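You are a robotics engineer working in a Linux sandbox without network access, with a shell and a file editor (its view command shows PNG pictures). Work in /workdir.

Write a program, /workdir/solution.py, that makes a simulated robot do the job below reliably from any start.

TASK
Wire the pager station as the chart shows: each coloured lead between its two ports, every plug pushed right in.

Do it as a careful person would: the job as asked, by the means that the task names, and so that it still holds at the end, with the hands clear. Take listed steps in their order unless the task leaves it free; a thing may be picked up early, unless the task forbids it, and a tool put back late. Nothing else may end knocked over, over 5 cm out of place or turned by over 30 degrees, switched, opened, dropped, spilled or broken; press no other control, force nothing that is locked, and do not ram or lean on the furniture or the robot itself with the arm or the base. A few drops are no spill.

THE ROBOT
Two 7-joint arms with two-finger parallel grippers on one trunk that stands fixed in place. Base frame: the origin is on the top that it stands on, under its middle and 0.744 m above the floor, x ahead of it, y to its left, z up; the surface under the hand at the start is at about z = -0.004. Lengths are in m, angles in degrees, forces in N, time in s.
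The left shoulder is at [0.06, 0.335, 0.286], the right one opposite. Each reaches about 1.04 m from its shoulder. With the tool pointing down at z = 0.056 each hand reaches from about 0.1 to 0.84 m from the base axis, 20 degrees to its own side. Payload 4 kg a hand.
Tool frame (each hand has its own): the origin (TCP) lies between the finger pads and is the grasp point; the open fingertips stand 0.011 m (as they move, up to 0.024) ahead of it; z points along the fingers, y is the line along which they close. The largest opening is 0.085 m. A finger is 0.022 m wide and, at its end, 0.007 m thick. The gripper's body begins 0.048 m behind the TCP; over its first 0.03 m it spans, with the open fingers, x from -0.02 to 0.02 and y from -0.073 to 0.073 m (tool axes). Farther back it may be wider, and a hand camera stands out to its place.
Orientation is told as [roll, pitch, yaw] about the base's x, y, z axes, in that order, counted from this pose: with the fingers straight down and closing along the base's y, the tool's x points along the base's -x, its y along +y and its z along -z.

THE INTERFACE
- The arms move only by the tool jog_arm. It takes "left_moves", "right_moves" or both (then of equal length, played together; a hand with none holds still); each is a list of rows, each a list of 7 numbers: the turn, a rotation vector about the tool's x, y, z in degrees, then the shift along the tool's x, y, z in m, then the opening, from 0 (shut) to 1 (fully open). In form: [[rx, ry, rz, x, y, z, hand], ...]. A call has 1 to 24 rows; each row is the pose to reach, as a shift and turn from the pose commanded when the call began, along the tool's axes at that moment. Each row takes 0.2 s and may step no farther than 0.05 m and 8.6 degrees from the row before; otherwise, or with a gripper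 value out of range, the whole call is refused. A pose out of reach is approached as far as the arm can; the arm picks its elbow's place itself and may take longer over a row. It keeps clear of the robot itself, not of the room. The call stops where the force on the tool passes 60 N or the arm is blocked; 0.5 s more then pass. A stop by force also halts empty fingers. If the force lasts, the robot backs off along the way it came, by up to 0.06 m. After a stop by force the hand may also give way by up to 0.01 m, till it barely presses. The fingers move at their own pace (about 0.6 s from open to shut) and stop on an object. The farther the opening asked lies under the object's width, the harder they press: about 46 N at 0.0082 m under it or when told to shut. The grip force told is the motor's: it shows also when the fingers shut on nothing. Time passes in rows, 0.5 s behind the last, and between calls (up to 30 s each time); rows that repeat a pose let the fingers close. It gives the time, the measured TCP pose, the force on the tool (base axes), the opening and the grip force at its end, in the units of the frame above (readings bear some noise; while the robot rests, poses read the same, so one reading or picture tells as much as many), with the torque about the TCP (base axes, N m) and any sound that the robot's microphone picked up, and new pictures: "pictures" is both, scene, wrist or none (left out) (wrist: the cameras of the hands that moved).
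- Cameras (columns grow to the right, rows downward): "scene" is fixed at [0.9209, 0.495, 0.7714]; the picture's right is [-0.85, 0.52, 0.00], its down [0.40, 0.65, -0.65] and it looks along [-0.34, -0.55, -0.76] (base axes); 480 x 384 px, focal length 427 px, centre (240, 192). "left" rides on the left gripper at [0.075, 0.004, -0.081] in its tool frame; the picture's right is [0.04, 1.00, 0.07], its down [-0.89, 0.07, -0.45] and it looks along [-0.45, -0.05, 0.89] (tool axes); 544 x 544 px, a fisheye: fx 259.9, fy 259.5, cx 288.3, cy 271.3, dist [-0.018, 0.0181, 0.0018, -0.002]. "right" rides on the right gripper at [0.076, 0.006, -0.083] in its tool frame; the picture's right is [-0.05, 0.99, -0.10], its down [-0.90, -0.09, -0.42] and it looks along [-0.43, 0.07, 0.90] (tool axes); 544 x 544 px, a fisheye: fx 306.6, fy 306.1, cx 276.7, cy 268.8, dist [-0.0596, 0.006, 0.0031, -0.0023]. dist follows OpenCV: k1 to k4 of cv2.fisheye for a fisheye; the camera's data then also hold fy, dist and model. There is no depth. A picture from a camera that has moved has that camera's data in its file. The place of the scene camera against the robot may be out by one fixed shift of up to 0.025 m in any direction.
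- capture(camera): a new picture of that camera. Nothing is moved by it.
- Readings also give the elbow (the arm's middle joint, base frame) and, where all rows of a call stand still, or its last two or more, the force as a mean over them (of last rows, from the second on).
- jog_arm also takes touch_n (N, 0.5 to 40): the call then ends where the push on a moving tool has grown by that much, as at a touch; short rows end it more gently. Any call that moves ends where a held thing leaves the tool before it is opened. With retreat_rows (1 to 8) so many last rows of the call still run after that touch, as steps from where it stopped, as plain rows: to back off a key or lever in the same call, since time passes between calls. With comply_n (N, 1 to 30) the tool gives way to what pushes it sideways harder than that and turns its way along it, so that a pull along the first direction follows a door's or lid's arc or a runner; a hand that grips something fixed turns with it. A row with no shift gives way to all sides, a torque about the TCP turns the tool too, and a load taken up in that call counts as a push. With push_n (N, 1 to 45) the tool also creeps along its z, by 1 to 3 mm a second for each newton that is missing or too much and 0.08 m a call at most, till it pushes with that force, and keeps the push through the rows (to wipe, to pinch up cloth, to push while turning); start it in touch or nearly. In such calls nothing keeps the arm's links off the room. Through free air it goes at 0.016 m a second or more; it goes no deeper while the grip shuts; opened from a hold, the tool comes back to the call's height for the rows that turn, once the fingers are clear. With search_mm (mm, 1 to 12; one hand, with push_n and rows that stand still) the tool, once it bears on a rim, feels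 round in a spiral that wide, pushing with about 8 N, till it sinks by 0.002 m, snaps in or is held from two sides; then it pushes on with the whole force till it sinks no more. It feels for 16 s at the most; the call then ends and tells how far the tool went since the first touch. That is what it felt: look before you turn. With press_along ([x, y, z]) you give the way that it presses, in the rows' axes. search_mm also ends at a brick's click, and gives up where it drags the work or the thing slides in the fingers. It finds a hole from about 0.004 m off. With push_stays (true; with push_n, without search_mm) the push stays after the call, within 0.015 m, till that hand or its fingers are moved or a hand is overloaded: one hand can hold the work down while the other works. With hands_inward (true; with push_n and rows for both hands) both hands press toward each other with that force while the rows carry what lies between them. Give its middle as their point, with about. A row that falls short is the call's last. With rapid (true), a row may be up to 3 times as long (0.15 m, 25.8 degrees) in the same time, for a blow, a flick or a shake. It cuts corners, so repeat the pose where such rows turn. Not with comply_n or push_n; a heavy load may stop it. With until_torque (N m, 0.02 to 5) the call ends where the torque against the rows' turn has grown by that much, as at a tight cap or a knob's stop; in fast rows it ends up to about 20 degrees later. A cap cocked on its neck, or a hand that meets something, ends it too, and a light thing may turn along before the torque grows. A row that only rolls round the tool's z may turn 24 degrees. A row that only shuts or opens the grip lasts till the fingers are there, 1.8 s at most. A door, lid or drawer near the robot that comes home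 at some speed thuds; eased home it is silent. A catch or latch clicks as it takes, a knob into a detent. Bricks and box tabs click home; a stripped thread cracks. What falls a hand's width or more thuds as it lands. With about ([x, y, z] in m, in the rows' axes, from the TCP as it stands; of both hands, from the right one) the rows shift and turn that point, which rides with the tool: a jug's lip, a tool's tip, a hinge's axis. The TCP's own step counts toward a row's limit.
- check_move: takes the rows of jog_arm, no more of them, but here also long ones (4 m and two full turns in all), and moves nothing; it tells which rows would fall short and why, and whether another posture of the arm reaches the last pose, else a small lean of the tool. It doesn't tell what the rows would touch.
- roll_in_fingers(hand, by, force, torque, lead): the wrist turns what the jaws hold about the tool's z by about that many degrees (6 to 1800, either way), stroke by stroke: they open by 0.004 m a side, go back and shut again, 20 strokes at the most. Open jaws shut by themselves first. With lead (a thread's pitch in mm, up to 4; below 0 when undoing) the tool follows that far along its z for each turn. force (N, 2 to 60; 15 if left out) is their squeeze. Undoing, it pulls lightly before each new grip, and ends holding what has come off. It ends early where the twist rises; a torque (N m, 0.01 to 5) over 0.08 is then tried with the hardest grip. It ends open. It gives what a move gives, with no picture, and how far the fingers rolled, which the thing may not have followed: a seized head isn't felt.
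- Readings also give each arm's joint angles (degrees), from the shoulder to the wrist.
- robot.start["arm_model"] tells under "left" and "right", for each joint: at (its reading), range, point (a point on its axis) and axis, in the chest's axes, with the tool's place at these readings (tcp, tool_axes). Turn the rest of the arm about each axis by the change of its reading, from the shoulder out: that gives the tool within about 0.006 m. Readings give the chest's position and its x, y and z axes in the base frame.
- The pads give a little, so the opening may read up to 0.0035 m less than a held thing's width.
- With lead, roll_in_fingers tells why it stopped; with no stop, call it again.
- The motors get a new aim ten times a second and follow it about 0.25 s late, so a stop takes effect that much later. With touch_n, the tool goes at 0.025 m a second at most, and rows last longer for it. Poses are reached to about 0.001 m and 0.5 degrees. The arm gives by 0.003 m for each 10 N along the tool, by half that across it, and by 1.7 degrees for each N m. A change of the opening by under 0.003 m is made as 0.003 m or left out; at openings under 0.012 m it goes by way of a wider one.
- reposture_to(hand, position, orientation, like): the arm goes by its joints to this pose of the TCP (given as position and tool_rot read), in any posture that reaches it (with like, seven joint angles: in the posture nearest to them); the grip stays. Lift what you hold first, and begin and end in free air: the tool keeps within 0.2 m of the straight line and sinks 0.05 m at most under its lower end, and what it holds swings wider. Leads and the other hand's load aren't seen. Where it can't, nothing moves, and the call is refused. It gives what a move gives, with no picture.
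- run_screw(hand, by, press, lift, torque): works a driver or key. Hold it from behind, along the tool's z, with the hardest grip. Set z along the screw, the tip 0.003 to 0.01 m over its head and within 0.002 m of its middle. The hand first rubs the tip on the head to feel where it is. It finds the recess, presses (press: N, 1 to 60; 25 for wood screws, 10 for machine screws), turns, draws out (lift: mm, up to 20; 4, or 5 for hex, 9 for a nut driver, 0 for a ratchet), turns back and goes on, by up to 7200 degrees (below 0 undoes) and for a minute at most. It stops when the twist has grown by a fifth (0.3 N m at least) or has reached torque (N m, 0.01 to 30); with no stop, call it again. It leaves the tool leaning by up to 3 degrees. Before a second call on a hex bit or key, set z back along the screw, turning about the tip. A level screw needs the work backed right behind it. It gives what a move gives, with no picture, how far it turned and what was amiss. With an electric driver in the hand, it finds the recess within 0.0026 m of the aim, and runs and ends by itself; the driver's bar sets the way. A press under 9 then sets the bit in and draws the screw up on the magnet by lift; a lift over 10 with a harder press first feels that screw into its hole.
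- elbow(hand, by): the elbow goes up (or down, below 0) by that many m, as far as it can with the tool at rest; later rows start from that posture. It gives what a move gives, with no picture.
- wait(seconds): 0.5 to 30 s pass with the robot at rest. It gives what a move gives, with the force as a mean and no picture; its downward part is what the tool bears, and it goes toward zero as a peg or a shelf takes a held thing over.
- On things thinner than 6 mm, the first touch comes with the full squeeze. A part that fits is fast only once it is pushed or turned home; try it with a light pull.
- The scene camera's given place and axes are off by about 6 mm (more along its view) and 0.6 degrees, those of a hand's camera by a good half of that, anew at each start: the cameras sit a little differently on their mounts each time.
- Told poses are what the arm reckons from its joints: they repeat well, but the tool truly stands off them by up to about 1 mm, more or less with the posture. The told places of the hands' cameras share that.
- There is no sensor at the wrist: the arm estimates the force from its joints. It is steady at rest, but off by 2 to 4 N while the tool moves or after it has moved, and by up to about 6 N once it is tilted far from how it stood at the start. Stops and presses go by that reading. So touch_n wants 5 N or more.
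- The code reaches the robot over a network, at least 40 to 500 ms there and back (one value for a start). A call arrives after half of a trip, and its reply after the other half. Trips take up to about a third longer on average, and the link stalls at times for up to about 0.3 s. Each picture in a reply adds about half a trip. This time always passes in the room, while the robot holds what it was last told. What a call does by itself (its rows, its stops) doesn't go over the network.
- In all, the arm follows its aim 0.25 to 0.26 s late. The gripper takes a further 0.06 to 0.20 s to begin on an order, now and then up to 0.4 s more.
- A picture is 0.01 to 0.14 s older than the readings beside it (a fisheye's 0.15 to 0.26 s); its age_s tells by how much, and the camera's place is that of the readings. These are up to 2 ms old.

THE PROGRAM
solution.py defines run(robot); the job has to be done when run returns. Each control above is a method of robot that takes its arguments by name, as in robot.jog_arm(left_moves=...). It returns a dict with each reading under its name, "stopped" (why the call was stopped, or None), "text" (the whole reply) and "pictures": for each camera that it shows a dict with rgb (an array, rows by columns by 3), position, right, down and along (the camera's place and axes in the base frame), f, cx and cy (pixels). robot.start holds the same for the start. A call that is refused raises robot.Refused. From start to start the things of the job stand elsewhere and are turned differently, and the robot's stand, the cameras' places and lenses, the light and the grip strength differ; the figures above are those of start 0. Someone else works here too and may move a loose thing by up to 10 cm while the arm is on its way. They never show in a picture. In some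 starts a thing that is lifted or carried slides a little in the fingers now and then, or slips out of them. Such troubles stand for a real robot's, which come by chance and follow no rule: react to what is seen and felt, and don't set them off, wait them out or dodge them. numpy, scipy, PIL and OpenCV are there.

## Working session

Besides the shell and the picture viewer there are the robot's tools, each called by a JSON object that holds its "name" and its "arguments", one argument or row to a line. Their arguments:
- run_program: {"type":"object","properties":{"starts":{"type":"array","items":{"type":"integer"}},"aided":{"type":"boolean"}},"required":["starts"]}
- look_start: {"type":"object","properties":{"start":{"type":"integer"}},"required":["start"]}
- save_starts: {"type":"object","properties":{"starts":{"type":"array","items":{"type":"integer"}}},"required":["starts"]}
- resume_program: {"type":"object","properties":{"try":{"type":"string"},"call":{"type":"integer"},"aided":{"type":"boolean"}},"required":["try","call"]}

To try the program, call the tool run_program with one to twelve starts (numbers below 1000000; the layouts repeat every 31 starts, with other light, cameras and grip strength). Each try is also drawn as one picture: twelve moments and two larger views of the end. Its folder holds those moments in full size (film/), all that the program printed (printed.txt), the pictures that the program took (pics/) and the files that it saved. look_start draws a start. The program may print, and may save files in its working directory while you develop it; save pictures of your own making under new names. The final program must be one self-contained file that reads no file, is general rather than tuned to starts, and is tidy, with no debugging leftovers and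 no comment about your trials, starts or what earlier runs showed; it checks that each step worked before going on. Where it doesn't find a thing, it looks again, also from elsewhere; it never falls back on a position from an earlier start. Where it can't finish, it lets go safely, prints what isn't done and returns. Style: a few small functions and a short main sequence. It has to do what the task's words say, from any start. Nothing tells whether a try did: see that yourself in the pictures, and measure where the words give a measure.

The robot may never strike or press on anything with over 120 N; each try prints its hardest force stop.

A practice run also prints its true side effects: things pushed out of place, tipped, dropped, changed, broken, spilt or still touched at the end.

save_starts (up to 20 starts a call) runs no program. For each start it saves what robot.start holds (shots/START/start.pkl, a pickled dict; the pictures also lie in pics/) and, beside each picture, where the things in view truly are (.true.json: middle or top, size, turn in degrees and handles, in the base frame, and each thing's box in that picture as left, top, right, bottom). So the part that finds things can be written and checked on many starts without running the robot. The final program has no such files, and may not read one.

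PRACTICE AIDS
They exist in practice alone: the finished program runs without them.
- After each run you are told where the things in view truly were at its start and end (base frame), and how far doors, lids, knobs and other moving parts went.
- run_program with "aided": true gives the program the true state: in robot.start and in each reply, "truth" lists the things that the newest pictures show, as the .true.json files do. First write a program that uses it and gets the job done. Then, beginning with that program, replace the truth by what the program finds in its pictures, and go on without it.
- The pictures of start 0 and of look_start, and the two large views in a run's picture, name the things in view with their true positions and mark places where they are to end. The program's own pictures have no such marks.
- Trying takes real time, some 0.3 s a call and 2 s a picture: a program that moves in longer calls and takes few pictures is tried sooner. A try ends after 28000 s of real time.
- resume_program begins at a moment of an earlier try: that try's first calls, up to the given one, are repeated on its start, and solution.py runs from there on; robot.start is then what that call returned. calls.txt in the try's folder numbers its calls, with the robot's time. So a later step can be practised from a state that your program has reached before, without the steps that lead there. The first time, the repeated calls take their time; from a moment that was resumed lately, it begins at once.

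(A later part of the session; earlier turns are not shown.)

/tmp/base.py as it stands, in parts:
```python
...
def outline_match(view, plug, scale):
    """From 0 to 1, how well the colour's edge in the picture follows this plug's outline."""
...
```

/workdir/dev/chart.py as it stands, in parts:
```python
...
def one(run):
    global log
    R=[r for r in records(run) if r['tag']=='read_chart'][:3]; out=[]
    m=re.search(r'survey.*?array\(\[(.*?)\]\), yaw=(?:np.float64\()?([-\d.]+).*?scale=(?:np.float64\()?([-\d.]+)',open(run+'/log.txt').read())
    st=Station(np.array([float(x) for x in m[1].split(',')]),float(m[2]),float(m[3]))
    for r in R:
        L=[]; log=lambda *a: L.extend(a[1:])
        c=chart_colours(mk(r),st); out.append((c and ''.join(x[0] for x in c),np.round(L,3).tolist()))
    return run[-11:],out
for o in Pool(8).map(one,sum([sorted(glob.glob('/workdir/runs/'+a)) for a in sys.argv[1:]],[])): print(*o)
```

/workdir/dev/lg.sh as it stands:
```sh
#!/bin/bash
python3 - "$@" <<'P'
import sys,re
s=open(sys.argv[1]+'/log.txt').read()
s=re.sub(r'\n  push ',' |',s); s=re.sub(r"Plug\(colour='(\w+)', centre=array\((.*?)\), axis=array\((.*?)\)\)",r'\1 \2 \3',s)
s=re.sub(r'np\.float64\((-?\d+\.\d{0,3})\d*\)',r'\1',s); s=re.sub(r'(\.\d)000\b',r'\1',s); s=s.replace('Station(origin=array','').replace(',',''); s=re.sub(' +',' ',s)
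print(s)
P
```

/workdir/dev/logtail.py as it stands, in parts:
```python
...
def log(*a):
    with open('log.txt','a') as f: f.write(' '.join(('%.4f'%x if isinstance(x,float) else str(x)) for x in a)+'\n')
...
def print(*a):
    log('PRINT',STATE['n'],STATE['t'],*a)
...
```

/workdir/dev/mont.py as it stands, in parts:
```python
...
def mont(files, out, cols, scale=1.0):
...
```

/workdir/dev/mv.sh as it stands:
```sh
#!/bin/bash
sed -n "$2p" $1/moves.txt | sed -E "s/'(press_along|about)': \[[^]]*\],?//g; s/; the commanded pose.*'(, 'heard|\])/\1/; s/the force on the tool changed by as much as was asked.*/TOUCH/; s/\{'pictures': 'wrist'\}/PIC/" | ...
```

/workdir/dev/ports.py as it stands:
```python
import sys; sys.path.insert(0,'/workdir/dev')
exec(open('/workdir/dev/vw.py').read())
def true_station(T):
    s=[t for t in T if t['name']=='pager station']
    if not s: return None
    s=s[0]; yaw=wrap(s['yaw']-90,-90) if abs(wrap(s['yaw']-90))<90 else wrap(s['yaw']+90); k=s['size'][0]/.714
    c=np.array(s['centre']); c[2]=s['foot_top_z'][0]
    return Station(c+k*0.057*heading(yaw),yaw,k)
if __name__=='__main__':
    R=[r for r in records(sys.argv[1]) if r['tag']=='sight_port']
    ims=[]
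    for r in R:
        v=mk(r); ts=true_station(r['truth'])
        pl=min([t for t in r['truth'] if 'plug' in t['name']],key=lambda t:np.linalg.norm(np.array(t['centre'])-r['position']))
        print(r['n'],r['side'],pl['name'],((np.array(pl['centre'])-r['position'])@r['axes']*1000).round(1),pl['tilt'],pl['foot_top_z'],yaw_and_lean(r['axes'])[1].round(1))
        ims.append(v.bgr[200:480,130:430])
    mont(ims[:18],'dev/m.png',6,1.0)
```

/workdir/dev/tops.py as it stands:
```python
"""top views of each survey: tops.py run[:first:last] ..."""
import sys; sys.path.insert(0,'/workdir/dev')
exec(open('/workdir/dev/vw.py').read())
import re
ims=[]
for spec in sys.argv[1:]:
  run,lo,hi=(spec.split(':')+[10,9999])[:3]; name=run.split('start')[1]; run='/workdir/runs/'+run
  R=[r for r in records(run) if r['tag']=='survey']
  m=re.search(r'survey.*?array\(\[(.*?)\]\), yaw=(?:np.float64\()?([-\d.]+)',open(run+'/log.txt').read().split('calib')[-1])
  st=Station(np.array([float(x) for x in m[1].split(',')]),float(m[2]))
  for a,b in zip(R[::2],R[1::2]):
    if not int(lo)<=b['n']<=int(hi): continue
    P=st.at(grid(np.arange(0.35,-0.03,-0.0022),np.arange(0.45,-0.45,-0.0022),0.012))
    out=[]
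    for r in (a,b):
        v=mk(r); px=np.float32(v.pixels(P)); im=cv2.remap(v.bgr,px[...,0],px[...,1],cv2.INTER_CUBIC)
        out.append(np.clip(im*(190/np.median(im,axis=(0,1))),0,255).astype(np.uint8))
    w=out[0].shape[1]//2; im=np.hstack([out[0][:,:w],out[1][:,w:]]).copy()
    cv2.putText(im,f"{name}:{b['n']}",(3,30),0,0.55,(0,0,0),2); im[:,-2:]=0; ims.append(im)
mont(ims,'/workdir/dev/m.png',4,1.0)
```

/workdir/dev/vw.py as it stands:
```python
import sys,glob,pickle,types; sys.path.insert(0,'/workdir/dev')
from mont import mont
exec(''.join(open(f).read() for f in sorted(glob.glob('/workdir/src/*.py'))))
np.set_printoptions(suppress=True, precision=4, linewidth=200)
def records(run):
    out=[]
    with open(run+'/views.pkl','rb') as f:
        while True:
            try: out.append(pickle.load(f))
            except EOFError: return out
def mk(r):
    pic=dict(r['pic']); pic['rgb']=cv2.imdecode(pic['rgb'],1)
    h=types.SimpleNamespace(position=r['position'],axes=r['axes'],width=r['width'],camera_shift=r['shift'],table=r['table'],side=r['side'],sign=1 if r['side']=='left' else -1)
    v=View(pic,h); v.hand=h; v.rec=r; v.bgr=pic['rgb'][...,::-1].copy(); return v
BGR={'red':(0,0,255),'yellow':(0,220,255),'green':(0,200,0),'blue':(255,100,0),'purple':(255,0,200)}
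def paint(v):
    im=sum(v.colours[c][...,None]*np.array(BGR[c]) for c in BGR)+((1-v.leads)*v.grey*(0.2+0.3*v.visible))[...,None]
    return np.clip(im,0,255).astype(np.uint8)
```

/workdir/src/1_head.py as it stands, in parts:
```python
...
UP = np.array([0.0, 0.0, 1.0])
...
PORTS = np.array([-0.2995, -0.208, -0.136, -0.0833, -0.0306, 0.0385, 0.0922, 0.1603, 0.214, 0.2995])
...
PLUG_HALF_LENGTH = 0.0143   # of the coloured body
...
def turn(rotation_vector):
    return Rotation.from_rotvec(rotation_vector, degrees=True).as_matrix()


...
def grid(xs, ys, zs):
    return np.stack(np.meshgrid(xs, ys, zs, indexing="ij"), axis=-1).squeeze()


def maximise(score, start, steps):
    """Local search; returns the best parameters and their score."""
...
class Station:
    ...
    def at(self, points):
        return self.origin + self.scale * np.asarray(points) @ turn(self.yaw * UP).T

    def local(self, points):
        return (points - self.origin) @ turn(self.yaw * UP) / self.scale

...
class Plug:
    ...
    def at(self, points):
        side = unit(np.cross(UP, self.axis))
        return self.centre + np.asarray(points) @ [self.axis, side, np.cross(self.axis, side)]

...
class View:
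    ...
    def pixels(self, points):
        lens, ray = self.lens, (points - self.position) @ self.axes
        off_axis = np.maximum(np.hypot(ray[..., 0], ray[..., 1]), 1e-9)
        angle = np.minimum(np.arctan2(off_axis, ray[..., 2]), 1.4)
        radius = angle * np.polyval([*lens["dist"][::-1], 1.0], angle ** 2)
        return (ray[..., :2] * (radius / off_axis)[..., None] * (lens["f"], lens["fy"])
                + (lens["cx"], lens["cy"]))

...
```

```bash
cd /workdir && cat > dev/seat.py <<'E'
import sys,time; sys.path.insert(0,'/workdir/dev')
from ports import *
import re
CH='blue green blue green red red yellow yellow purple purple'.split()
def locate_in_port(views, expected, station):
    def plug_of(shift):
        return replace(expected, centre=expected.at(shift))
    def match(shift):
        return np.mean([outline_match(view, plug_of(shift), station.scale) for view in views])
    shifts = grid(np.linspace(-0.01, 0.004, 8), np.linspace(-0.008, 0.008, 9), 0).reshape(-1, 3)
    shift, fit = maximise(match, max(shifts, key=match), [0.001] * 3)
    return plug_of(shift), fit, shift
ims=[]
for run in sorted(sum([glob.glob('/workdir/runs/'+a) for a in sys.argv[1:]],[])):
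    R=[r for r in records(run) if r['tag']=='examine']
    S=[(int(m[1]),Station(np.array([float(x) for x in m[2].split(',')]),float(m[3]),float(m[4]))) for m in re.finditer(r'survey n (\d+).*?array\(\[(.*?)\]\), yaw=(?:np.float64\()?([-\d.]+)\)?, scale=(?:np.float64\()?([\d.]+)',open(run+'/log.txt').read())]
    i=0
    while i<len(R)-1:
        a,b=R[i],R[i+1]
        if b['n']-a['n']>5 or a['side']!=b['side']: i+=1; continue
        i+=2
        st=[s for n,s in S if n<=a['n']][-1]
        l=st.local(b['position'])
        if l[2]<0.118 or l[0]>0.03: continue
        port=int(np.argmin(abs(PORTS-l[1])))
        ex=Plug(CH[port],st.port(port)+PLUG_HALF_LENGTH*st.outward,-st.outward)
        V=[mk(a),mk(b)]
        pl=min([t for t in b['truth'] if 'plug' in t['name']],key=lambda t:np.linalg.norm(np.array(t['centre'])-ex.centre))
        p,f,sh=locate_in_port(V,ex,st)
        print(run[-11:],b['n'],a['side'][0],port,p.colour,round(f,2),[round(outline_match(v,p,st.scale),2) for v in V],'err',((p.centre-pl['centre'])@turn(st.yaw*UP)*1000).round(1),'shift',(sh*1000).round(1))
        if f<0.6:
          for v in V:
            c=v.pixels(p.centre).astype(int); ims+= [cv2.resize(x[c[1]-60:c[1]+60,c[0]-60:c[0]+60],(180,180)) for x in (v.bgr,paint(v))]
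if ims: mont(ims[:40],'dev/m.png',8,1.0)
E
python3 dev/seat.py '024*' '02[0-3]*'
```

```text
Traceback (most recent call last):
  File "/workdir/dev/seat.py", line 15, in <module>
    R=[r for r in records(run) if r['tag']=='examine']
                  ~~~~~~~^^^^^
  File "<string>", line 7, in records
FileNotFoundError: [Errno 2] No such file or directory: '/workdir/runs/020_start43/views.pkl'
```

```bash
cd /workdir && python3 dev/seat.py '024*' '02[2-3]*'
```

```text
Traceback (most recent call last):
  File "/workdir/dev/seat.py", line 15, in <module>
    R=[r for r in records(run) if r['tag']=='examine']
                  ~~~~~~~^^^^^
  File "<string>", line 7, in records
FileNotFoundError: [Errno 2] No such file or directory: '/workdir/runs/022_start43/views.pkl'
```

```bash
cd /workdir && python3 dev/seat.py '024*'
```

```text
024_start71 107 r 1 green 0.82 [np.float32(0.81), np.float32(0.82)] err [ 1.5  0.3 -0. ] shift [1.1 1.2 0.5]
024_start71 199 l 7 yellow 0.52 [np.float32(0.55), np.float32(0.49)] err [-0.4  1.6 -0.3] shift [-1.   0.1  0.2]
024_start74 109 r 1 green 0.82 [np.float32(0.81), np.float32(0.82)] err [ 1.7 -0.3 -0.7] shift [-2.3  0.2 -0.7]
024_start74 185 l 7 yellow 0.54 [np.float32(0.6), np.float32(0.49)] err [-2.5 -0.5 -1.4] shift [ 2.4  0.  -1.3]
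024_start74 216 r 1 green 0.8 [np.float32(0.81), np.float32(0.8)] err [ 1.5 -0.1 -0.2] shift [-3.1  0.  -0.2]
024_start74 292 l 8 purple 0.5 [np.float32(0.52), np.float32(0.47)] err [-1.1 -0.5  0.9] shift [ 2.3 -0.5  1. ]
024_start74 434 l 8 purple 0.48 [np.float32(0.52), np.float32(0.44)] err [-1.3 -0.4  0.8] shift [ 2.2 -0.4  0.9]
024_start74 522 l 8 purple 0.49 [np.float32(0.5), np.float32(0.48)] err [-0.6 -0.3  1.5] shift [ 1.3 -0.5  1.5]
024_start74 553 l 8 purple 0.47 [np.float32(0.49), np.float32(0.45)] err [-1.5  0.1  0.6] shift [ 2.4 -0.9  0.7]
024_start74 585 l 8 purple 0.48 [np.float32(0.48), np.float32(0.49)] err [-0.5 -0.5  1.2] shift [ 1.8 -0.4  1.3]
024_start74 642 l 8 purple 0.47 [np.float32(0.44), np.float32(0.49)] err [-1.2 -1.   0.5] shift [2.4 0.2 0.7]
024_start74 674 l 8 purple 0.46 [np.float32(0.45), np.float32(0.47)] err [-1.2 -0.8  0.8] shift [ 2.3 -0.3  0.9]
024_start76 192 l 7 yellow 0.51 [np.float32(0.59), np.float32(0.43)] err [-1.4  1.2 -1.9] shift [-0.1  0.2 -1.9]
024_start76 350 l 7 yellow 0.45 [np.float32(0.55), np.float32(0.34)] err [-0.9  1.3 -1.2] shift [-0.4 -1.  -1.1]
024_start79 210 r 3 green 0.77 [np.float32(0.77), np.float32(0.77)] err [ 2.9 -0.4 -0.2] shift [-0.7  3.4  0.4]
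024_start79 286 l 8 purple 0.7 [np.float32(0.7), np.float32(0.69)] err [-2.2  0.2 -1.4] shift [ 0.5  2.3 -1.8]
024_start81 114 r 1 green 0.76 [np.float32(0.76), np.float32(0.75)] err [ 0.8 -0.2 -0.9] shift [-1.3 -0.3 -0.9]
024_start81 192 r 1 green 0.77 [np.float32(0.78), np.float32(0.77)] err [ 1.2 -0.2 -0.5] shift [-2.7 -0.9 -0.4]
024_start86 287 r 2 blue 0.4 [np.float32(0.35), np.float32(0.45)] err [ 1.8 -1.5  2.5] shift [-2.2  3.5  2.8]
024_start86 314 r 2 blue 0.4 [np.float32(0.37), np.float32(0.43)] err [ 2.2 -0.7  1.9] shift [-0.8  3.6  2.2]
024_start87 374 r 4 red 0.63 [np.float32(0.63), np.float32(0.62)] err [-1.   0.  -0.7] shift [-1.2  0.3 -0.9]
024_start87 383 r 4 red 0.61 [np.float32(0.67), np.float32(0.55)] err [-0.6 -0.2 -0.8] shift [-0.9  0.4 -0.9]
024_start88 231 l 7 yellow 0.48 [np.float32(0.57), np.float32(0.4)] err [-1.  -0.6 -1.7] shift [ 1.4  1.7 -1.6]
024_start88 263 l 7 yellow 0.48 [np.float32(0.52), np.float32(0.44)] err [ 0.1 -0.1 -0.8] shift [ 0.2  1.  -0.6]
024_start88 296 l 7 yellow 0.49 [np.float32(0.51), np.float32(0.47)] err [-0.6  0.3 -1.4] shift [ 1.6  0.9 -1.3]
024_start88 326 l 7 yellow 0.48 [np.float32(0.54), np.float32(0.43)] err [-0.1 -0.2 -1.8] shift [ 0.6  1.3 -1.7]
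024_start90 182 l 7 yellow 0.42 [np.float32(0.51), np.float32(0.32)] err [-1.7  0.1 -1.6] shift [-0.7  0.4 -2.3]
024_start90 213 l 7 yellow 0.43 [np.float32(0.52), np.float32(0.33)] err [-0.5  0.9 -0.3] shift [-1.8  0.2 -1. ]
024_start95 107 r 1 green 0.78 [np.float32(0.77), np.float32(0.8)] err [ 0.7 -0.5 -1. ] shift [-1.   1.9 -1.1]
024_start95 205 l 8 purple 0.61 [np.float32(0.62), np.float32(0.59)] err [-1.4  0.3  0.9] shift [-1.  -0.8  0.9]
```

View /workdir/dev/m.png

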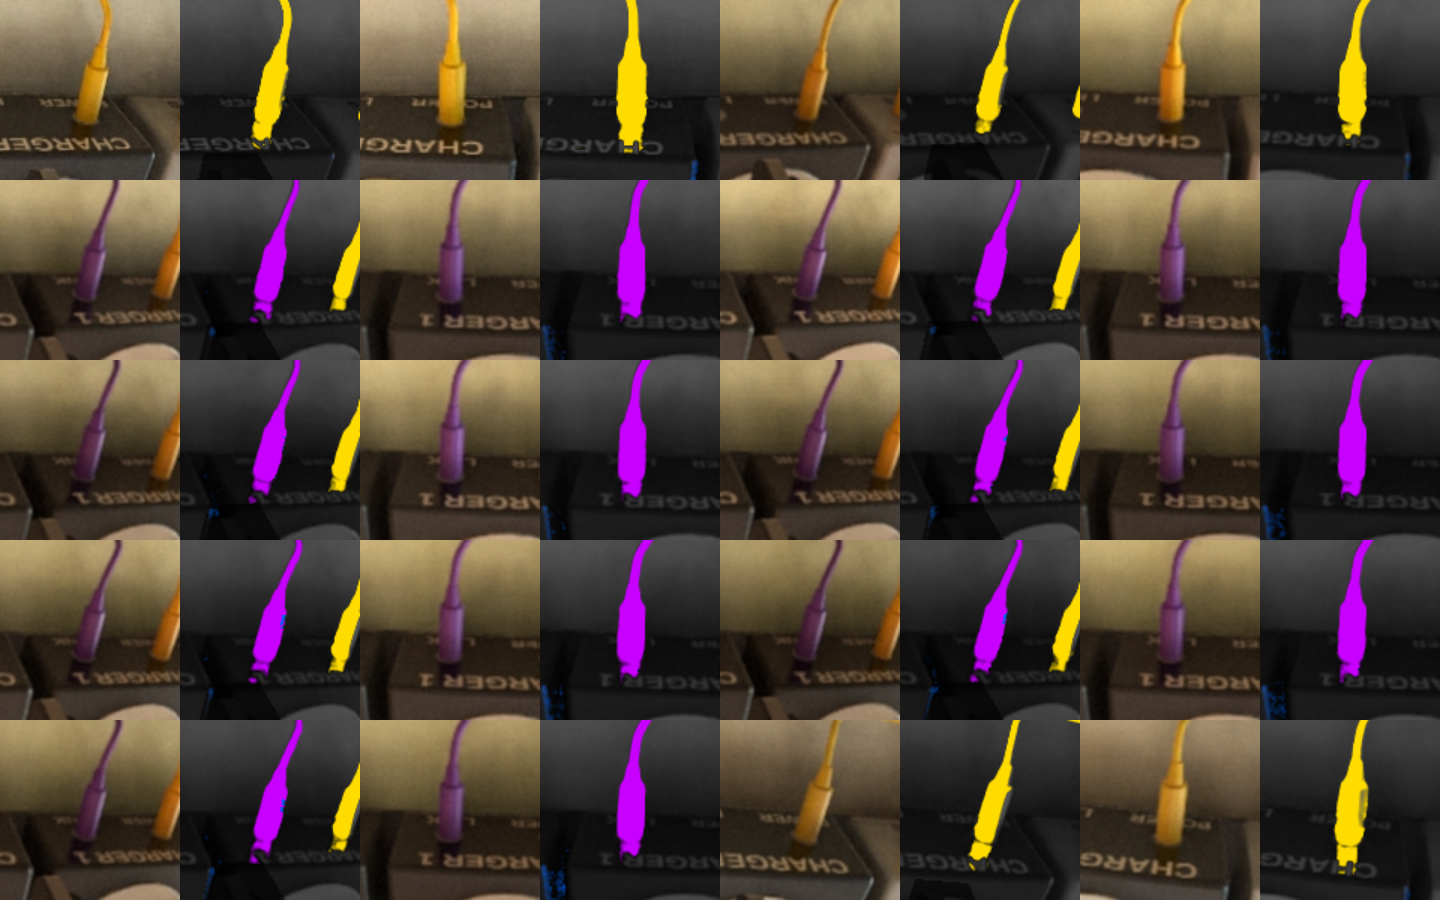

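```bash
cd /workdir && dev/mv.sh runs/024_start74 545,571 220
```

```text
545 r n=2 [ 0.6834 -0.2054 0.0446] err=[ 0.1 -0.8 0.1] [-0.2, 8.7, -34.1] F=[ 1.2 0.5 -0.6] w=0.0209  {'touch_n': 8} 
546 r n=6 [ 0.6837 -0.2039 0.0241] err=[ 0.4 0.7 -0.4] [-0.1, 8.2, -34.1] F=[ 1.8 1.5 -1. ] w=0.0209  {'touch_n': 8} 
547 r n=1 [ 0.6838 -0.2039 0.0243] err=[0.1 0. 0.2] [-0.1, 8.2, -34.1] F=[ 1.8 1.6 -0.8] w=0.0104  
548 r n=12 [ 0.6759 -0.2018 0.0736] err=[ 20.7 4.1 -399. ] [0.1, 4.5, -33.6] F=[-1.9 2.6 -1.4] w=0.0104  {'touch_n': 8} ["stopped in row 2 (right hand): TOUCH
549 l n=4 [0.4949 0.2166 0.1979] err=[-0. -0.7 -0.1] [0.0, 0.4, -176.2] F=[ 0.2 1.4 -0.2] w=0.0853  
550 l n=4 [0.4921 0.3176 0.1234] err=[-1. 0.2 1.5] [0.0, -0.3, -176.2] F=[0.3 0.9 0.7] w=0.0853  
551 l n=1 [0.4922 0.3176 0.1219] err=[ 0.1 0. -1.5] [-0.1, -0.4, -176.2] F=[0.2 0.5 0.2] w=0.0853  PIC 
552 l n=3 [0.5008 0.2175 0.1223] err=[ 0.9 -0.2 0.4] [0.0, 0.1, -175.9] F=[-0.2 -0.1 -0.2] w=0.0853  
553 l n=1 [0.5006 0.2175 0.1221] err=[-0.2 0. -0.2] [0.2, 0.1, -175.9] F=[-0.4 0.3 0.3] w=0.0853  PIC 
554 l n=5 [0.4938 0.2163 0.1211] err=[ 0.1 0.1 -0.1] [-0.2, -23.5, 177.2] F=[-1.7 1.9 0.2] w=0.0209  
555 l n=2 [0.4941 0.2162 0.0836] err=[ 0.4 0. 17.4] [0.0, -23.2, 177.1] F=[-0.3 1.3 2. ] w=0.0209  {'touch_n': 8} ["stopped in row 2 (left hand): TOUCH
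556 l n=6 [0.5341 0.2139 0.1774] err=[-0.4 -0.3 -0.6] [0.0, -23.0, 177.2] F=[-0.6 0.2 -1.7] w=0.0209  
557 r n=2 [ 0.6748 -0.2003 0.0733] err=[ 0. -0.1 -0. ] [0.1, 4.3, -33.7] F=[ 0.1 1.7 -0.3] w=0.0104  
558 r n=1 [ 0.6706 -0.1971 0.0946] err=[-4.2 3.2 -3.3] [-0.1, 4.8, -33.4] F=[-5.9 3.7 -3.7] w=0.0104  {'touch_n': 11} 
559 r n=1 [ 0.672 -0.1981 0.0956] err=[-2.8 2.2 -2.3] [-0.3, 4.7, -33.2] F=[-11. 5.7 -6.1] w=0.0104  {'touch_n': 11} 
560 r n=1 [ 0.6749 -0.2003 0.0974] err=[ 0.1 0. -0.5] [0.2, 4.6, -33.9] F=[-10.9 6.1 -6.4] w=0.0104  {'touch_n': 11} 
561 r n=1 [ 0.6866 -0.2315 0.0977] err=[-1.7 4. -0.2] [0.2, 0.3, -33.6] F=[-11.5 10.1 -7.1] w=0.0104  {'touch_n': 11} 
562 r n=1 [ 0.6889 -0.2367 0.0984] err=[ 0.6 -1.2 0.5] [0.0, -0.4, -33.6] F=[-11.8 10.9 -6.8] w=0.0104  {'touch_n': 11} 
563 r n=2 [ 0.6858 -0.2345 0.1 ] err=[ 4. -4.3 3. ] [0.1, -0.8, -34.0] F=[-6.2 6.2 -4.7] w=0.0104  
564 r n=2 [ 0.6897 -0.2387 0.0291] err=[ 3.9 -4.2 3. ] [0.1, -1.2, -34.3] F=[ 0.8 1.2 -0.2] w=0.0101  {'touch_n': 8} 
565 r n=1 [ 0.6861 -0.2346 0.0268] err=[ 0.3 -0.1 0.7] [0.1, -1.3, -34.3] F=[0.9 0.2 0.2] w=0.0101  {'touch_n': 8} 
566 r n=1 [ 0.6857 -0.2344 0.0262] err=[-0.4 0.2 -0.6] [0.0, -0.8, -34.3] F=[ 1.1 -0.1 0.3] w=0.0266  
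567 r n=6 [ 0.6836 -0.2337 0.1778] err=[-0.4 -0.5 -0.1] [0.2, -0.9, -33.8] F=[ 1.2 1.7 -1.2] w=0.0266  
568 l n=5 [0.5124 0.1757 0.2897] err=[-0.2 -0.1 1.2] [0.0, 3.8, -176.2] F=[-1. 0.5 -1.6] w=0.0209  
569 r n=20 [ 0.5357 -0.1521 0.2886] err=[0.6 0.7 0.1] [-0.2, 4.3, -176.3] F=[ 0.6 -0.1 -0.5] w=0.0266  
570 l n=1 [0.5127 0.1758 0.2893] err=[ 0.3 0.1 -0.4] [0.0, 3.7, -176.2] F=[-0.9 0.5 -1.7] w=0.0853  PIC 
571 r n=1 [ 0.5357 -0.1521 0.2885] err=[ 0. 0. -0.1] [-0.2, 4.2, -176.1] F=[ 0.6 0. -0.3] w=0.0853  PIC 
```

```bash
cd /workdir && python3 dev/tops.py 024_start74:160:660
```

```text
(no output)
```

View /workdir/dev/m.png

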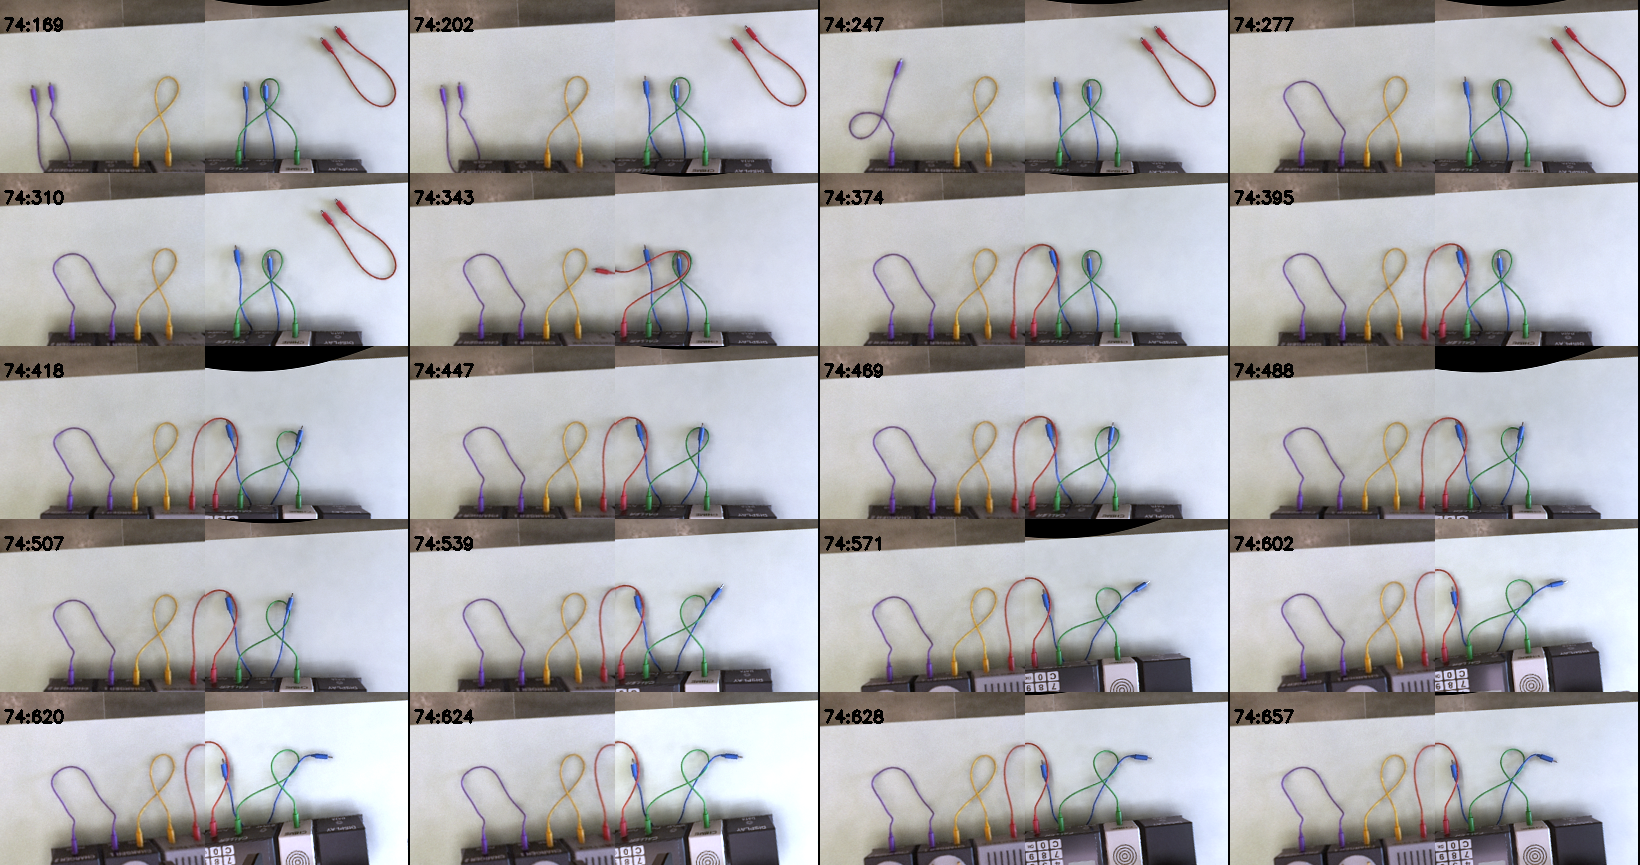

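```bash
cd /workdir && dev/lg.sh runs/024_start90 | cut -c1-200 | grep -v "^filled\|^waiting\|^port\|^slide" | awk '/survey n 1[6-9][0-9]/{p=1} p' | head -110
```

```text
survey n 167 t 401.2 ([ 0.4737 0.0571 -0.0076]) yaw=-0.551 scale=1.008) [1 3 6 7]
==== choose (blue [ 0.6169 -0.2709 -0.0019] [0.9848 0.1736 0. ] 0) cpu 0.8
fit blue [ 0.6216 -0.2702 -0.0003] [ 0.9862 0.1388 -0.0902] 0.8070
clutter [0.029 0.051]
grasp -0.0110 blue [-0.0112 -0. 0.0181] [-1. 0. 0.0031] 0.0112 [-0.5 0.3 -0.5]
caught [ 0.1366 -0.3251 0.0751] [-1.8 0.9 -1.1]
fit yellow [0.4779 0.216 0.0227] [-0.9497 -0.248 -0.1913] 0.3790
PRINT 184 436.5 Looking again: the left hand did not get to its place.
put down [ 0.122 -0.386 0. ]
survey n 199 t 463.9 ([ 0.4757 0.0575 -0.0076]) yaw=-0.240 scale=1.008) [1 3 6 7]
==== choose (blue [ 0.6294 -0.3308 -0.0018] [ 0.9397 -0.342 0. ] 0) cpu 0.8
fit blue [ 0.6327 -0.3306 -0.0024] [ 0.9652 -0.2614 -0.0079] 0.8225
clutter [0.0 0.0]
grasp -0.0030 blue [-0.003 0. 0.0201] [-1. 0. 0.007] 0.0115 [-0.3 -0.4 0.4]
caught [ 0.1516 -0.3831 0.0733] [-3.9 2.9 -0.5]
fit yellow [0.4921 0.2192 0.0262] [-0.9996 0.026 -0.0057] 0.4403
grasp -0.0030 yellow [-0.0024 -0. 0.0181] [-1. -0. 0.] 0.0104 [-0.2 0. -0.6]
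tipped [0.0075 0.1601 0.0666] [ 6.8 -2.4 -20.7]
lowered [0.0147 0.1604 0.0534] [-2.3 -0.5 -9.5]
spot [ 0.206 -0.242 0. ]
snap True 1 [ 4.1 0.1 -1.6]
survey n 245 t 572.3 ([ 0.4734 0.0587 -0.0076]) yaw=0.233 scale=1.008) [0 1 3 6 7]
==== choose (blue [ 0.6751 -0.184 -0.0019] [1. 0. 0.] 2) cpu 0.2
fit blue [ 0.6778 -0.1844 -0.0016] [0.9998 0.0184 0.0093] 0.8166
clutter [0.0 0.0]
grasp -0.0030 blue [-0.0025 0. 0.0197] [-1. 0. -0.0035] 0.0109 [ 0.5 -0.1 0. ]
snap True 1 [ 4.2 1.1 -1.3]
survey n 275 t 636.7 ([ 0.474 0.0582 -0.0076]) yaw=0.321 scale=1.008) [0 1 2 3 6 7]
==== choose (red [ 0.6923 -0.2937 -0.0018] [ 0.9397 -0.342 0. ] 4) cpu 0.6
fit red [ 0.6965 -0.2949 -0.0041] [ 0.9494 -0.3037 -0.0795] 0.6737
clutter [0.0 0.0]
grasp -0.0030 red [-0.0028 -0. 0.0201] [-1. -0. 0.0035] 0.0112 [-0. -0.1 0.4]
spot [ 0.144 -0.064 0. ]
snap True 1 [ 5.4 0.5 -0.5]
survey n 310 t 723.7 ([ 0.4739 0.0588 -0.0076]) yaw=0.336 scale=1.008) [0 1 2 3 4 6 7]
==== choose (red [ 0.6366 -0.002 -0.0019] [ 0.1736 -0.9848 0. ] 5) cpu 0.2
fit red [ 0.6394 -0.0026 -0.0024] [ 0.2657 -0.9633 -0.038 ] 0.7332
clutter [0.0 0.0]
grasp -0.0030 red [-0.0032 0. 0.0193] [-1. -0. -0.0035] 0.0115 [-0.2 0.2 -0.3]
snap True 1 [3.7 1. 0.6]
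survey n 339 t 785.3 ([ 0.4741 0.0589 -0.0076]) yaw=0.342 scale=1.008) [0 1 2 3 4 5 6 7]
==== choose (purple [ 0.6998 0.3446 -0.0019] [0.5 0.866 0. ] 9) cpu 0.5
fit purple [ 0.7011 0.3482 -0.0025] [0.4912 0.8699 0.044 ] 0.7294
clutter [0.092 0.221]
grasp -0.0250 purple [-0.0246 -0. 0.0215] [-1. 0. 0.0087] 0.0072 [0.1 0.1 1.9]
PRINT 349 805.7 Looking again: the purple plug is not properly between the fingers.
put down [0.21 0.264 0. ]
survey n 360 t 826.5 ([ 0.4738 0.0588 -0.0076]) yaw=0.333 scale=1.009) [0 1 2 3 4 5 6 7]
==== choose (purple [ 0.6876 0.3625 -0.0018] [0.766 0.6428 0. ] 9) cpu 0.4
fit purple [ 0.688 0.3639 -0.0017] [0.7541 0.6559 0.032 ] 0.7040
clutter [0.026 0.231]
grasp -0.0270 purple [-0.0266 -0. 0.0201] [-1. 0. 0.0052] 0.0072 [-0.5 0.6 -0.6]
PRINT 370 846.3 Looking again: the purple plug is not properly between the fingers.
put down [0.194 0.284 0. ]
survey n 381 t 868.5 ([ 0.4736 0.0589 -0.0076]) yaw=0.239 scale=1.007) [0 1 2 3 4 5 6 7]
==== choose (purple [ 0.6946 0.3428 -0.0019] [-0.6428 -0.766 0. ] 9) cpu 0.4
fit purple [ 0.7029 0.3535 -0.0027] [0.5128 0.8585 0.0007] 0.6867
clutter [0.003 0.009]
grasp -0.0270 purple [-0.0271 0. 0.0197] [-1. -0. -0.0017] 0.0067 [0.1 0.2 0. ]
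PRINT 389 888.4 Looking again: the purple plug is not properly between the fingers.
put down [0.21 0.268 0. ]
survey n 400 t 908.5 ([ 0.474 0.059 -0.0076]) yaw=0.347 scale=1.008) [0 1 2 3 4 5 6 7]
==== choose (purple [ 0.6877 0.3777 -0.0019] [0.766 0.6428 0. ] 9) cpu 0.4
fit purple [ 0.6886 0.3791 -0.0024] [0.801 0.5983 0.0206] 0.7824
clutter [0.0 0.0]
grasp -0.0250 purple [-0.0248 0. 0.0204] [-1. -0. 0.0052] 0.0067 [ 0.3 -0.3 0.5]
PRINT 408 927.2 Looking again: the purple plug is not properly between the fingers.
put down [0.196 0.302 0. ]
survey n 419 t 947.5 ([ 0.4737 0.0591 -0.0076]) yaw=0.352 scale=1.009) [0 1 2 3 4 5 6 7]
==== choose (purple [ 0.6906 0.3793 -0.0018] [0.766 0.6428 0. ] 9) cpu 0.4
fit purple [ 0.6917 0.3806 -0.0022] [0.7816 0.6221 0.0462] 0.7759
clutter [0.047 0.064]
PRINT 427 967.2 Looking again: the left hand did not get to its place.
survey n 432 t 977.5 ([ 0.4735 0.0589 -0.0076]) yaw=0.200 scale=1.007) [0 1 2 3 4 5 6 7]
==== choose (purple [ 0.7034 0.3591 -0.0019] [0.766 0.6428 0. ] 9) cpu 0.4
fit purple [ 0.7044 0.3617 -0.003 ] [0.7247 0.687 0.0535] 0.7647
clutter [0.004 0.068]
grasp -0.0230 purple [-0.0235 0. 0.0199] [-1. 0. -0.0017] 0.0109 [ 0.1 -0.5 0.5]
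spot [0.2 0.3 0. ]
put down [0.098 0.3 0. ]
survey n 455 t 1042.4 ([ 0.4737 0.0589 -0.0076]) yaw=0.285 scale=1.008) [0 1 2 3 4 5 6 7]
==== choose (purple [ 0.5448 0.3504 -0.0019] [-0.9397 -0.342 0. ] 9) cpu 0.4
fit purple [ 0.5462 0.3511 -0.0026] [-0.9043 -0.4261 0.0254] 0.7117
clutter [0.028 0.028]
grasp -0.0030 purple [-0.0029 -0. 0.0197] [-1. 0. -0.0017] 0.0115 [-0.2 0. 0.1]
snap True 6 [22.3 0. -0.1]
survey n 487 t 1107.5 ([ 0.4738 0.0587 -0.0076]) yaw=0.341 scale=1.008) [0 1 2 3 4 5 6 7 9]
==== choose (purple [ 0.6605 0.3354 -0.0019] [ 0.5 -0.866 0. ] 8) cpu 0.4
fit purple [ 0.6622 0.338 -0.0017] [ 0.5348 -0.8445 0.0289] 0.7214
clutter [0.0 0.0]
grasp -0.0030 purple [-0.0031 0. 0.0199] [-1. -0. 0.0018] 0.0109 [-0.2 0.3 -0.8]
snap True 1 [ 3.1 0.4 -3.4]
survey n 515 t 1169.3 ([ 0.4736 0.059 -0.0076]) yaw=0.336 scale=1.008) [0 1 2 3 4 5 6 7 8 9]
PRINT 515 1169.3 All leads are plugged in.
```

```bash
cd /workdir && python3 dev/tops.py 024_start90:25:660
```

```text
(no output)
```

View /workdir/dev/m.png

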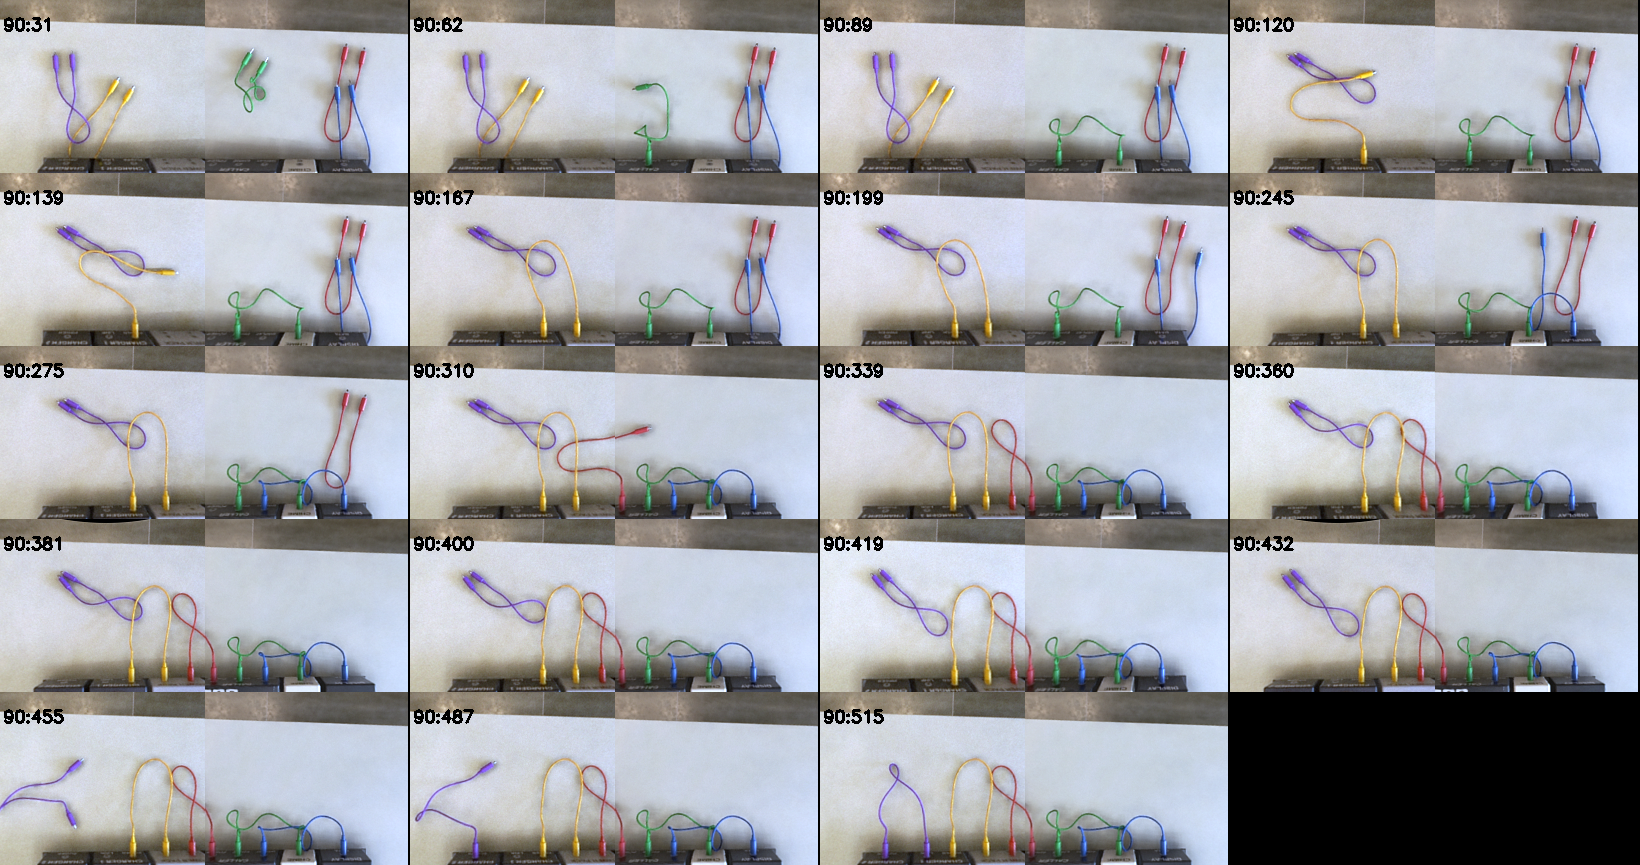

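```bash
cd /workdir && dev/lg.sh runs/024_start87 | cut -c1-200 | grep -v "^waiting\|^port\|^slide\|^clutter .0.0 0.0" | awk '/survey n 2[6-9][0-9]/{p=1} p' | head -90
```

```text
survey n 282 t 676.2 ([ 0.5142 0.076 -0.0089]) yaw=10.315 scale=0.973) [0 2 6 7 8 9]
filled [1.0 0.0 1.0 0.09 0.0 0.0 1.0 0.96 1.0 1.0]
==== choose (red [ 0.6293 0.0908 -0.0034] [-0.866 0.5 0. ] 4) cpu 0.7
fit red [ 0.627 0.0939 -0.0044] [-0.8206 0.5715 -0.0047] 0.8076
grasp -0.0030 red [-0.0026 0. 0.0198] [-1. 0. 0.0035] 0.0102 [-0.3 0.5 -0.7]
snap True 1 [ 1. -0.1 -1.6]
survey n 310 t 731.4 ([ 0.5132 0.0752 -0.0089]) yaw=9.872 scale=0.972) [0 2 4 6 7 8 9]
filled [1.0 0.0 1.0 0.0 1.0 0.0 1.0 0.98 1.0 1.0]
==== choose (red [ 0.5953 -0.0209 -0.0034] [-0.6428 0.766 0. ] 5) cpu 0.3
fit red [ 0.5965 -0.0188 -0.0032] [-0.7317 0.6521 -0.1986] 0.5574
clutter [0.009 0.145]
grasp 0.0130 red [0.0125 0. 0.0249] [-1. -0. -0.0077] 0.0102 [-0.4 1.1 0.3]
put down [ 0.068 -0.094 0. ]
survey n 329 t 764.7 ([ 0.5138 0.0766 -0.0089]) yaw=10.276 scale=0.973) [0 2 4 6 7 8 9]
filled [1.0 0.0 1.0 0.11 1.0 0.0 1.0 1.0 1.0 1.0]
==== choose (red [ 0.6018 -0.0152 -0.0034] [-0.6428 0.766 0. ] 5) cpu 0.3
fit red [ 0.604 -0.0144 -0.0035] [-0.6878 0.7157 -0.1213] 0.6262
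clutter [0.005 0.265]
grasp 0.0090 red [0.0089 0. 0.0222] [-1. 0. -0.0006] 0.0109 [ 0.1 0.8 -0.3]
put down [ 0.07 -0.086 0. ]
survey n 348 t 798.9 ([ 0.5138 0.0758 -0.0089]) yaw=9.852 scale=0.973) [0 2 4 6 7 8 9]
filled [1.0 0.0 1.0 0.0 0.97 0.0 1.0 0.96 1.0 1.0]
==== choose (red [ 0.6036 -0.0039 -0.0034] [-0.6428 0.766 0. ] 5) cpu 0.3
fit red [ 0.603 -0.0037 -0.0026] [-0.6349 0.7577 -0.1513] 0.7437
clutter [0.013 0.013]
grasp 0.0130 red [0.0121 0. 0.0228] [-1. -0. 0.] 0.0109 [ 0.1 -0.1 0.1]
put down [ 0.074 -0.092 0. ]
survey n 369 t 834.0 ([ 0.5136 0.0758 -0.0089]) yaw=9.877 scale=0.973) [0 2 4 6 7 8 9]
filled [1.0 0.0 1.0 0.0 1.0 0.0 1.0 0.97 1.0 1.0]
==== choose (red [0.5328 0.0489 0.0252] [-0.9852 -0.1715 -0. ] 4) cpu 0.3
fit red [0.5195 0.0468 0.0234] [-0.8263 -0.2754 0.4913] 0.3680
PRINT 374 842.3 Looking again: the red plug is not where it was.
survey n 379 t 850.9 ([ 0.5141 0.0757 -0.0089]) yaw=10.320 scale=0.973) [0 2 4 6 7 8 9]
filled [1.0 0.0 1.0 0.09 1.0 0.0 1.0 0.97 1.0 1.0]
==== choose (red [0.5335 0.049 0.0252] [-0.9838 -0.1792 -0. ] 4) cpu 0.3
fit red [0.5346 0.0489 0.0246] [-0.9848 -0.1701 0.0359] 0.6341
clutter [0.079 0.092]
grasp -0.0030 red [-0.0031 0. 0.0176] [-1. 0. -0.0035] 0.0102 [-0.1 0.5 -0.6]
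spot [ 0.082 -0.09 0. ]
snap True 1 [ 1.4 0.3 -1.9]
survey n 422 t 940.2 ([ 0.5141 0.0756 -0.0089]) yaw=9.993 scale=0.972) [0 2 4 6 7 8 9]
filled [1.0 0.0 1.0 0.0 1.0 0.0 1.0 1.0 1.0 1.0]
==== choose (red [ 0.6201 0.0144 -0.0034] [-0.866 -0.5 0. ] 5) cpu 0.3
fit red [ 0.617 0.0138 -0.0045] [-0.8569 -0.514 -0.0392] 0.6616
clutter [0.039 0.092]
grasp 0.0110 red [0.0105 0. 0.0204] [-1. -0. -0.0052] 0.0102 [0.3 0.1 0.5]
put down [ 0.098 -0.192 0. ]
survey n 441 t 976.9 ([ 0.5141 0.0759 -0.0089]) yaw=10.177 scale=0.973) [0 2 4 6 7 8 9]
filled [1.0 0.0 1.0 0.08 1.0 0.0 1.0 0.99 1.0 1.0]
==== choose (red [ 0.6443 -0.0927 -0.0034] [-1. 0. 0.] 5) cpu 0.3
fit red [ 0.6465 -0.0869 0.0011] [-0.7696 -0.4507 -0.4523] 0.7729
grasp -0.0030 red [-0.0033 -0. 0.0187] [-1. 0. -0.0037] 0.0109 [-0.1 -0.4 -0.8]
snap True 1 [ 0.9 -1. -1.2]
survey n 471 t 1044.4 ([ 0.5139 0.0763 -0.0089]) yaw=9.887 scale=0.972) [0 2 4 5 6 7 8 9]
filled [1.0 0.0 1.0 0.03 1.0 1.0 1.0 1.0 1.0 1.0]
==== choose (green [ 0.7204 0.0042 -0.0034] [ 0.9848 -0.1736 0. ] 3) cpu 0.3
fit green [ 0.7211 0.0058 -0.0038] [ 0.9907 -0.1334 -0.0257] 0.7805
grasp -0.0030 green [-0.0023 -0. 0.0231] [-0.9707 0. 0.2402] 0.0109 [-0.4 0.4 -0. ]
spot [ 0.084 -0.08 0. ]
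put down [ 0.08 -0.196 0. ]
survey n 495 t 1112.5 ([ 0.5138 0.0759 -0.0089]) yaw=10.239 scale=0.973) [0 2 4 5 6 7 8 9]
filled [1.0 0.0 1.0 0.0 0.99 0.97 1.0 1.0 1.0 1.0]
==== choose (green [ 0.6214 -0.103 -0.0034] [-0.9848 0.1736 0. ] 1) cpu 0.4
fit green [ 0.6225 -0.1034 -0.0025] [-0.9587 0.1355 -0.2501] 0.7846
grasp -0.0030 green [-0.0035 -0. 0.0203] [-1. 0. -0.0021] 0.0102 [-0.2 -0.2 -0.1]
snap True 1 [ 0.8 -0.2 -2.2]
survey n 524 t 1163.0 ([ 0.5136 0.0756 -0.0089]) yaw=9.923 scale=0.972) [0 1 2 4 5 6 7 8 9]
filled [1.0 1.0 1.0 0.0 1.0 0.97 1.0 1.0 1.0 1.0]
==== choose (green [ 0.6213 0.0427 -0.0034] [-0.866 0.5 0. ] 3) cpu 0.3
fit green [ 0.6216 0.0425 -0.0041] [-0.8921 0.4508 0.0289] 0.7708
grasp -0.0030 green [-0.0033 -0. 0.0199] [-1. 0. 0.] 0.0102 [ 0.1 -0.3 -0.4]
snap True 5 [18.3 2.7 -4.1]
survey n 556 t 1223.4 ([ 0.5134 0.0755 -0.0089]) yaw=9.842 scale=0.972) [0 1 2 3 4 5 6 7 8 9]
filled [1.0 1.0 1.0 1.0 1.0 0.99 1.0 0.98 1.0 1.0]
PRINT 556 1223.4 All leads are plugged in.
```

```bash
cd /workdir && python3 dev/tops.py 024_start87:250:400 024_start88:25:230
```

```text
(no output)
```

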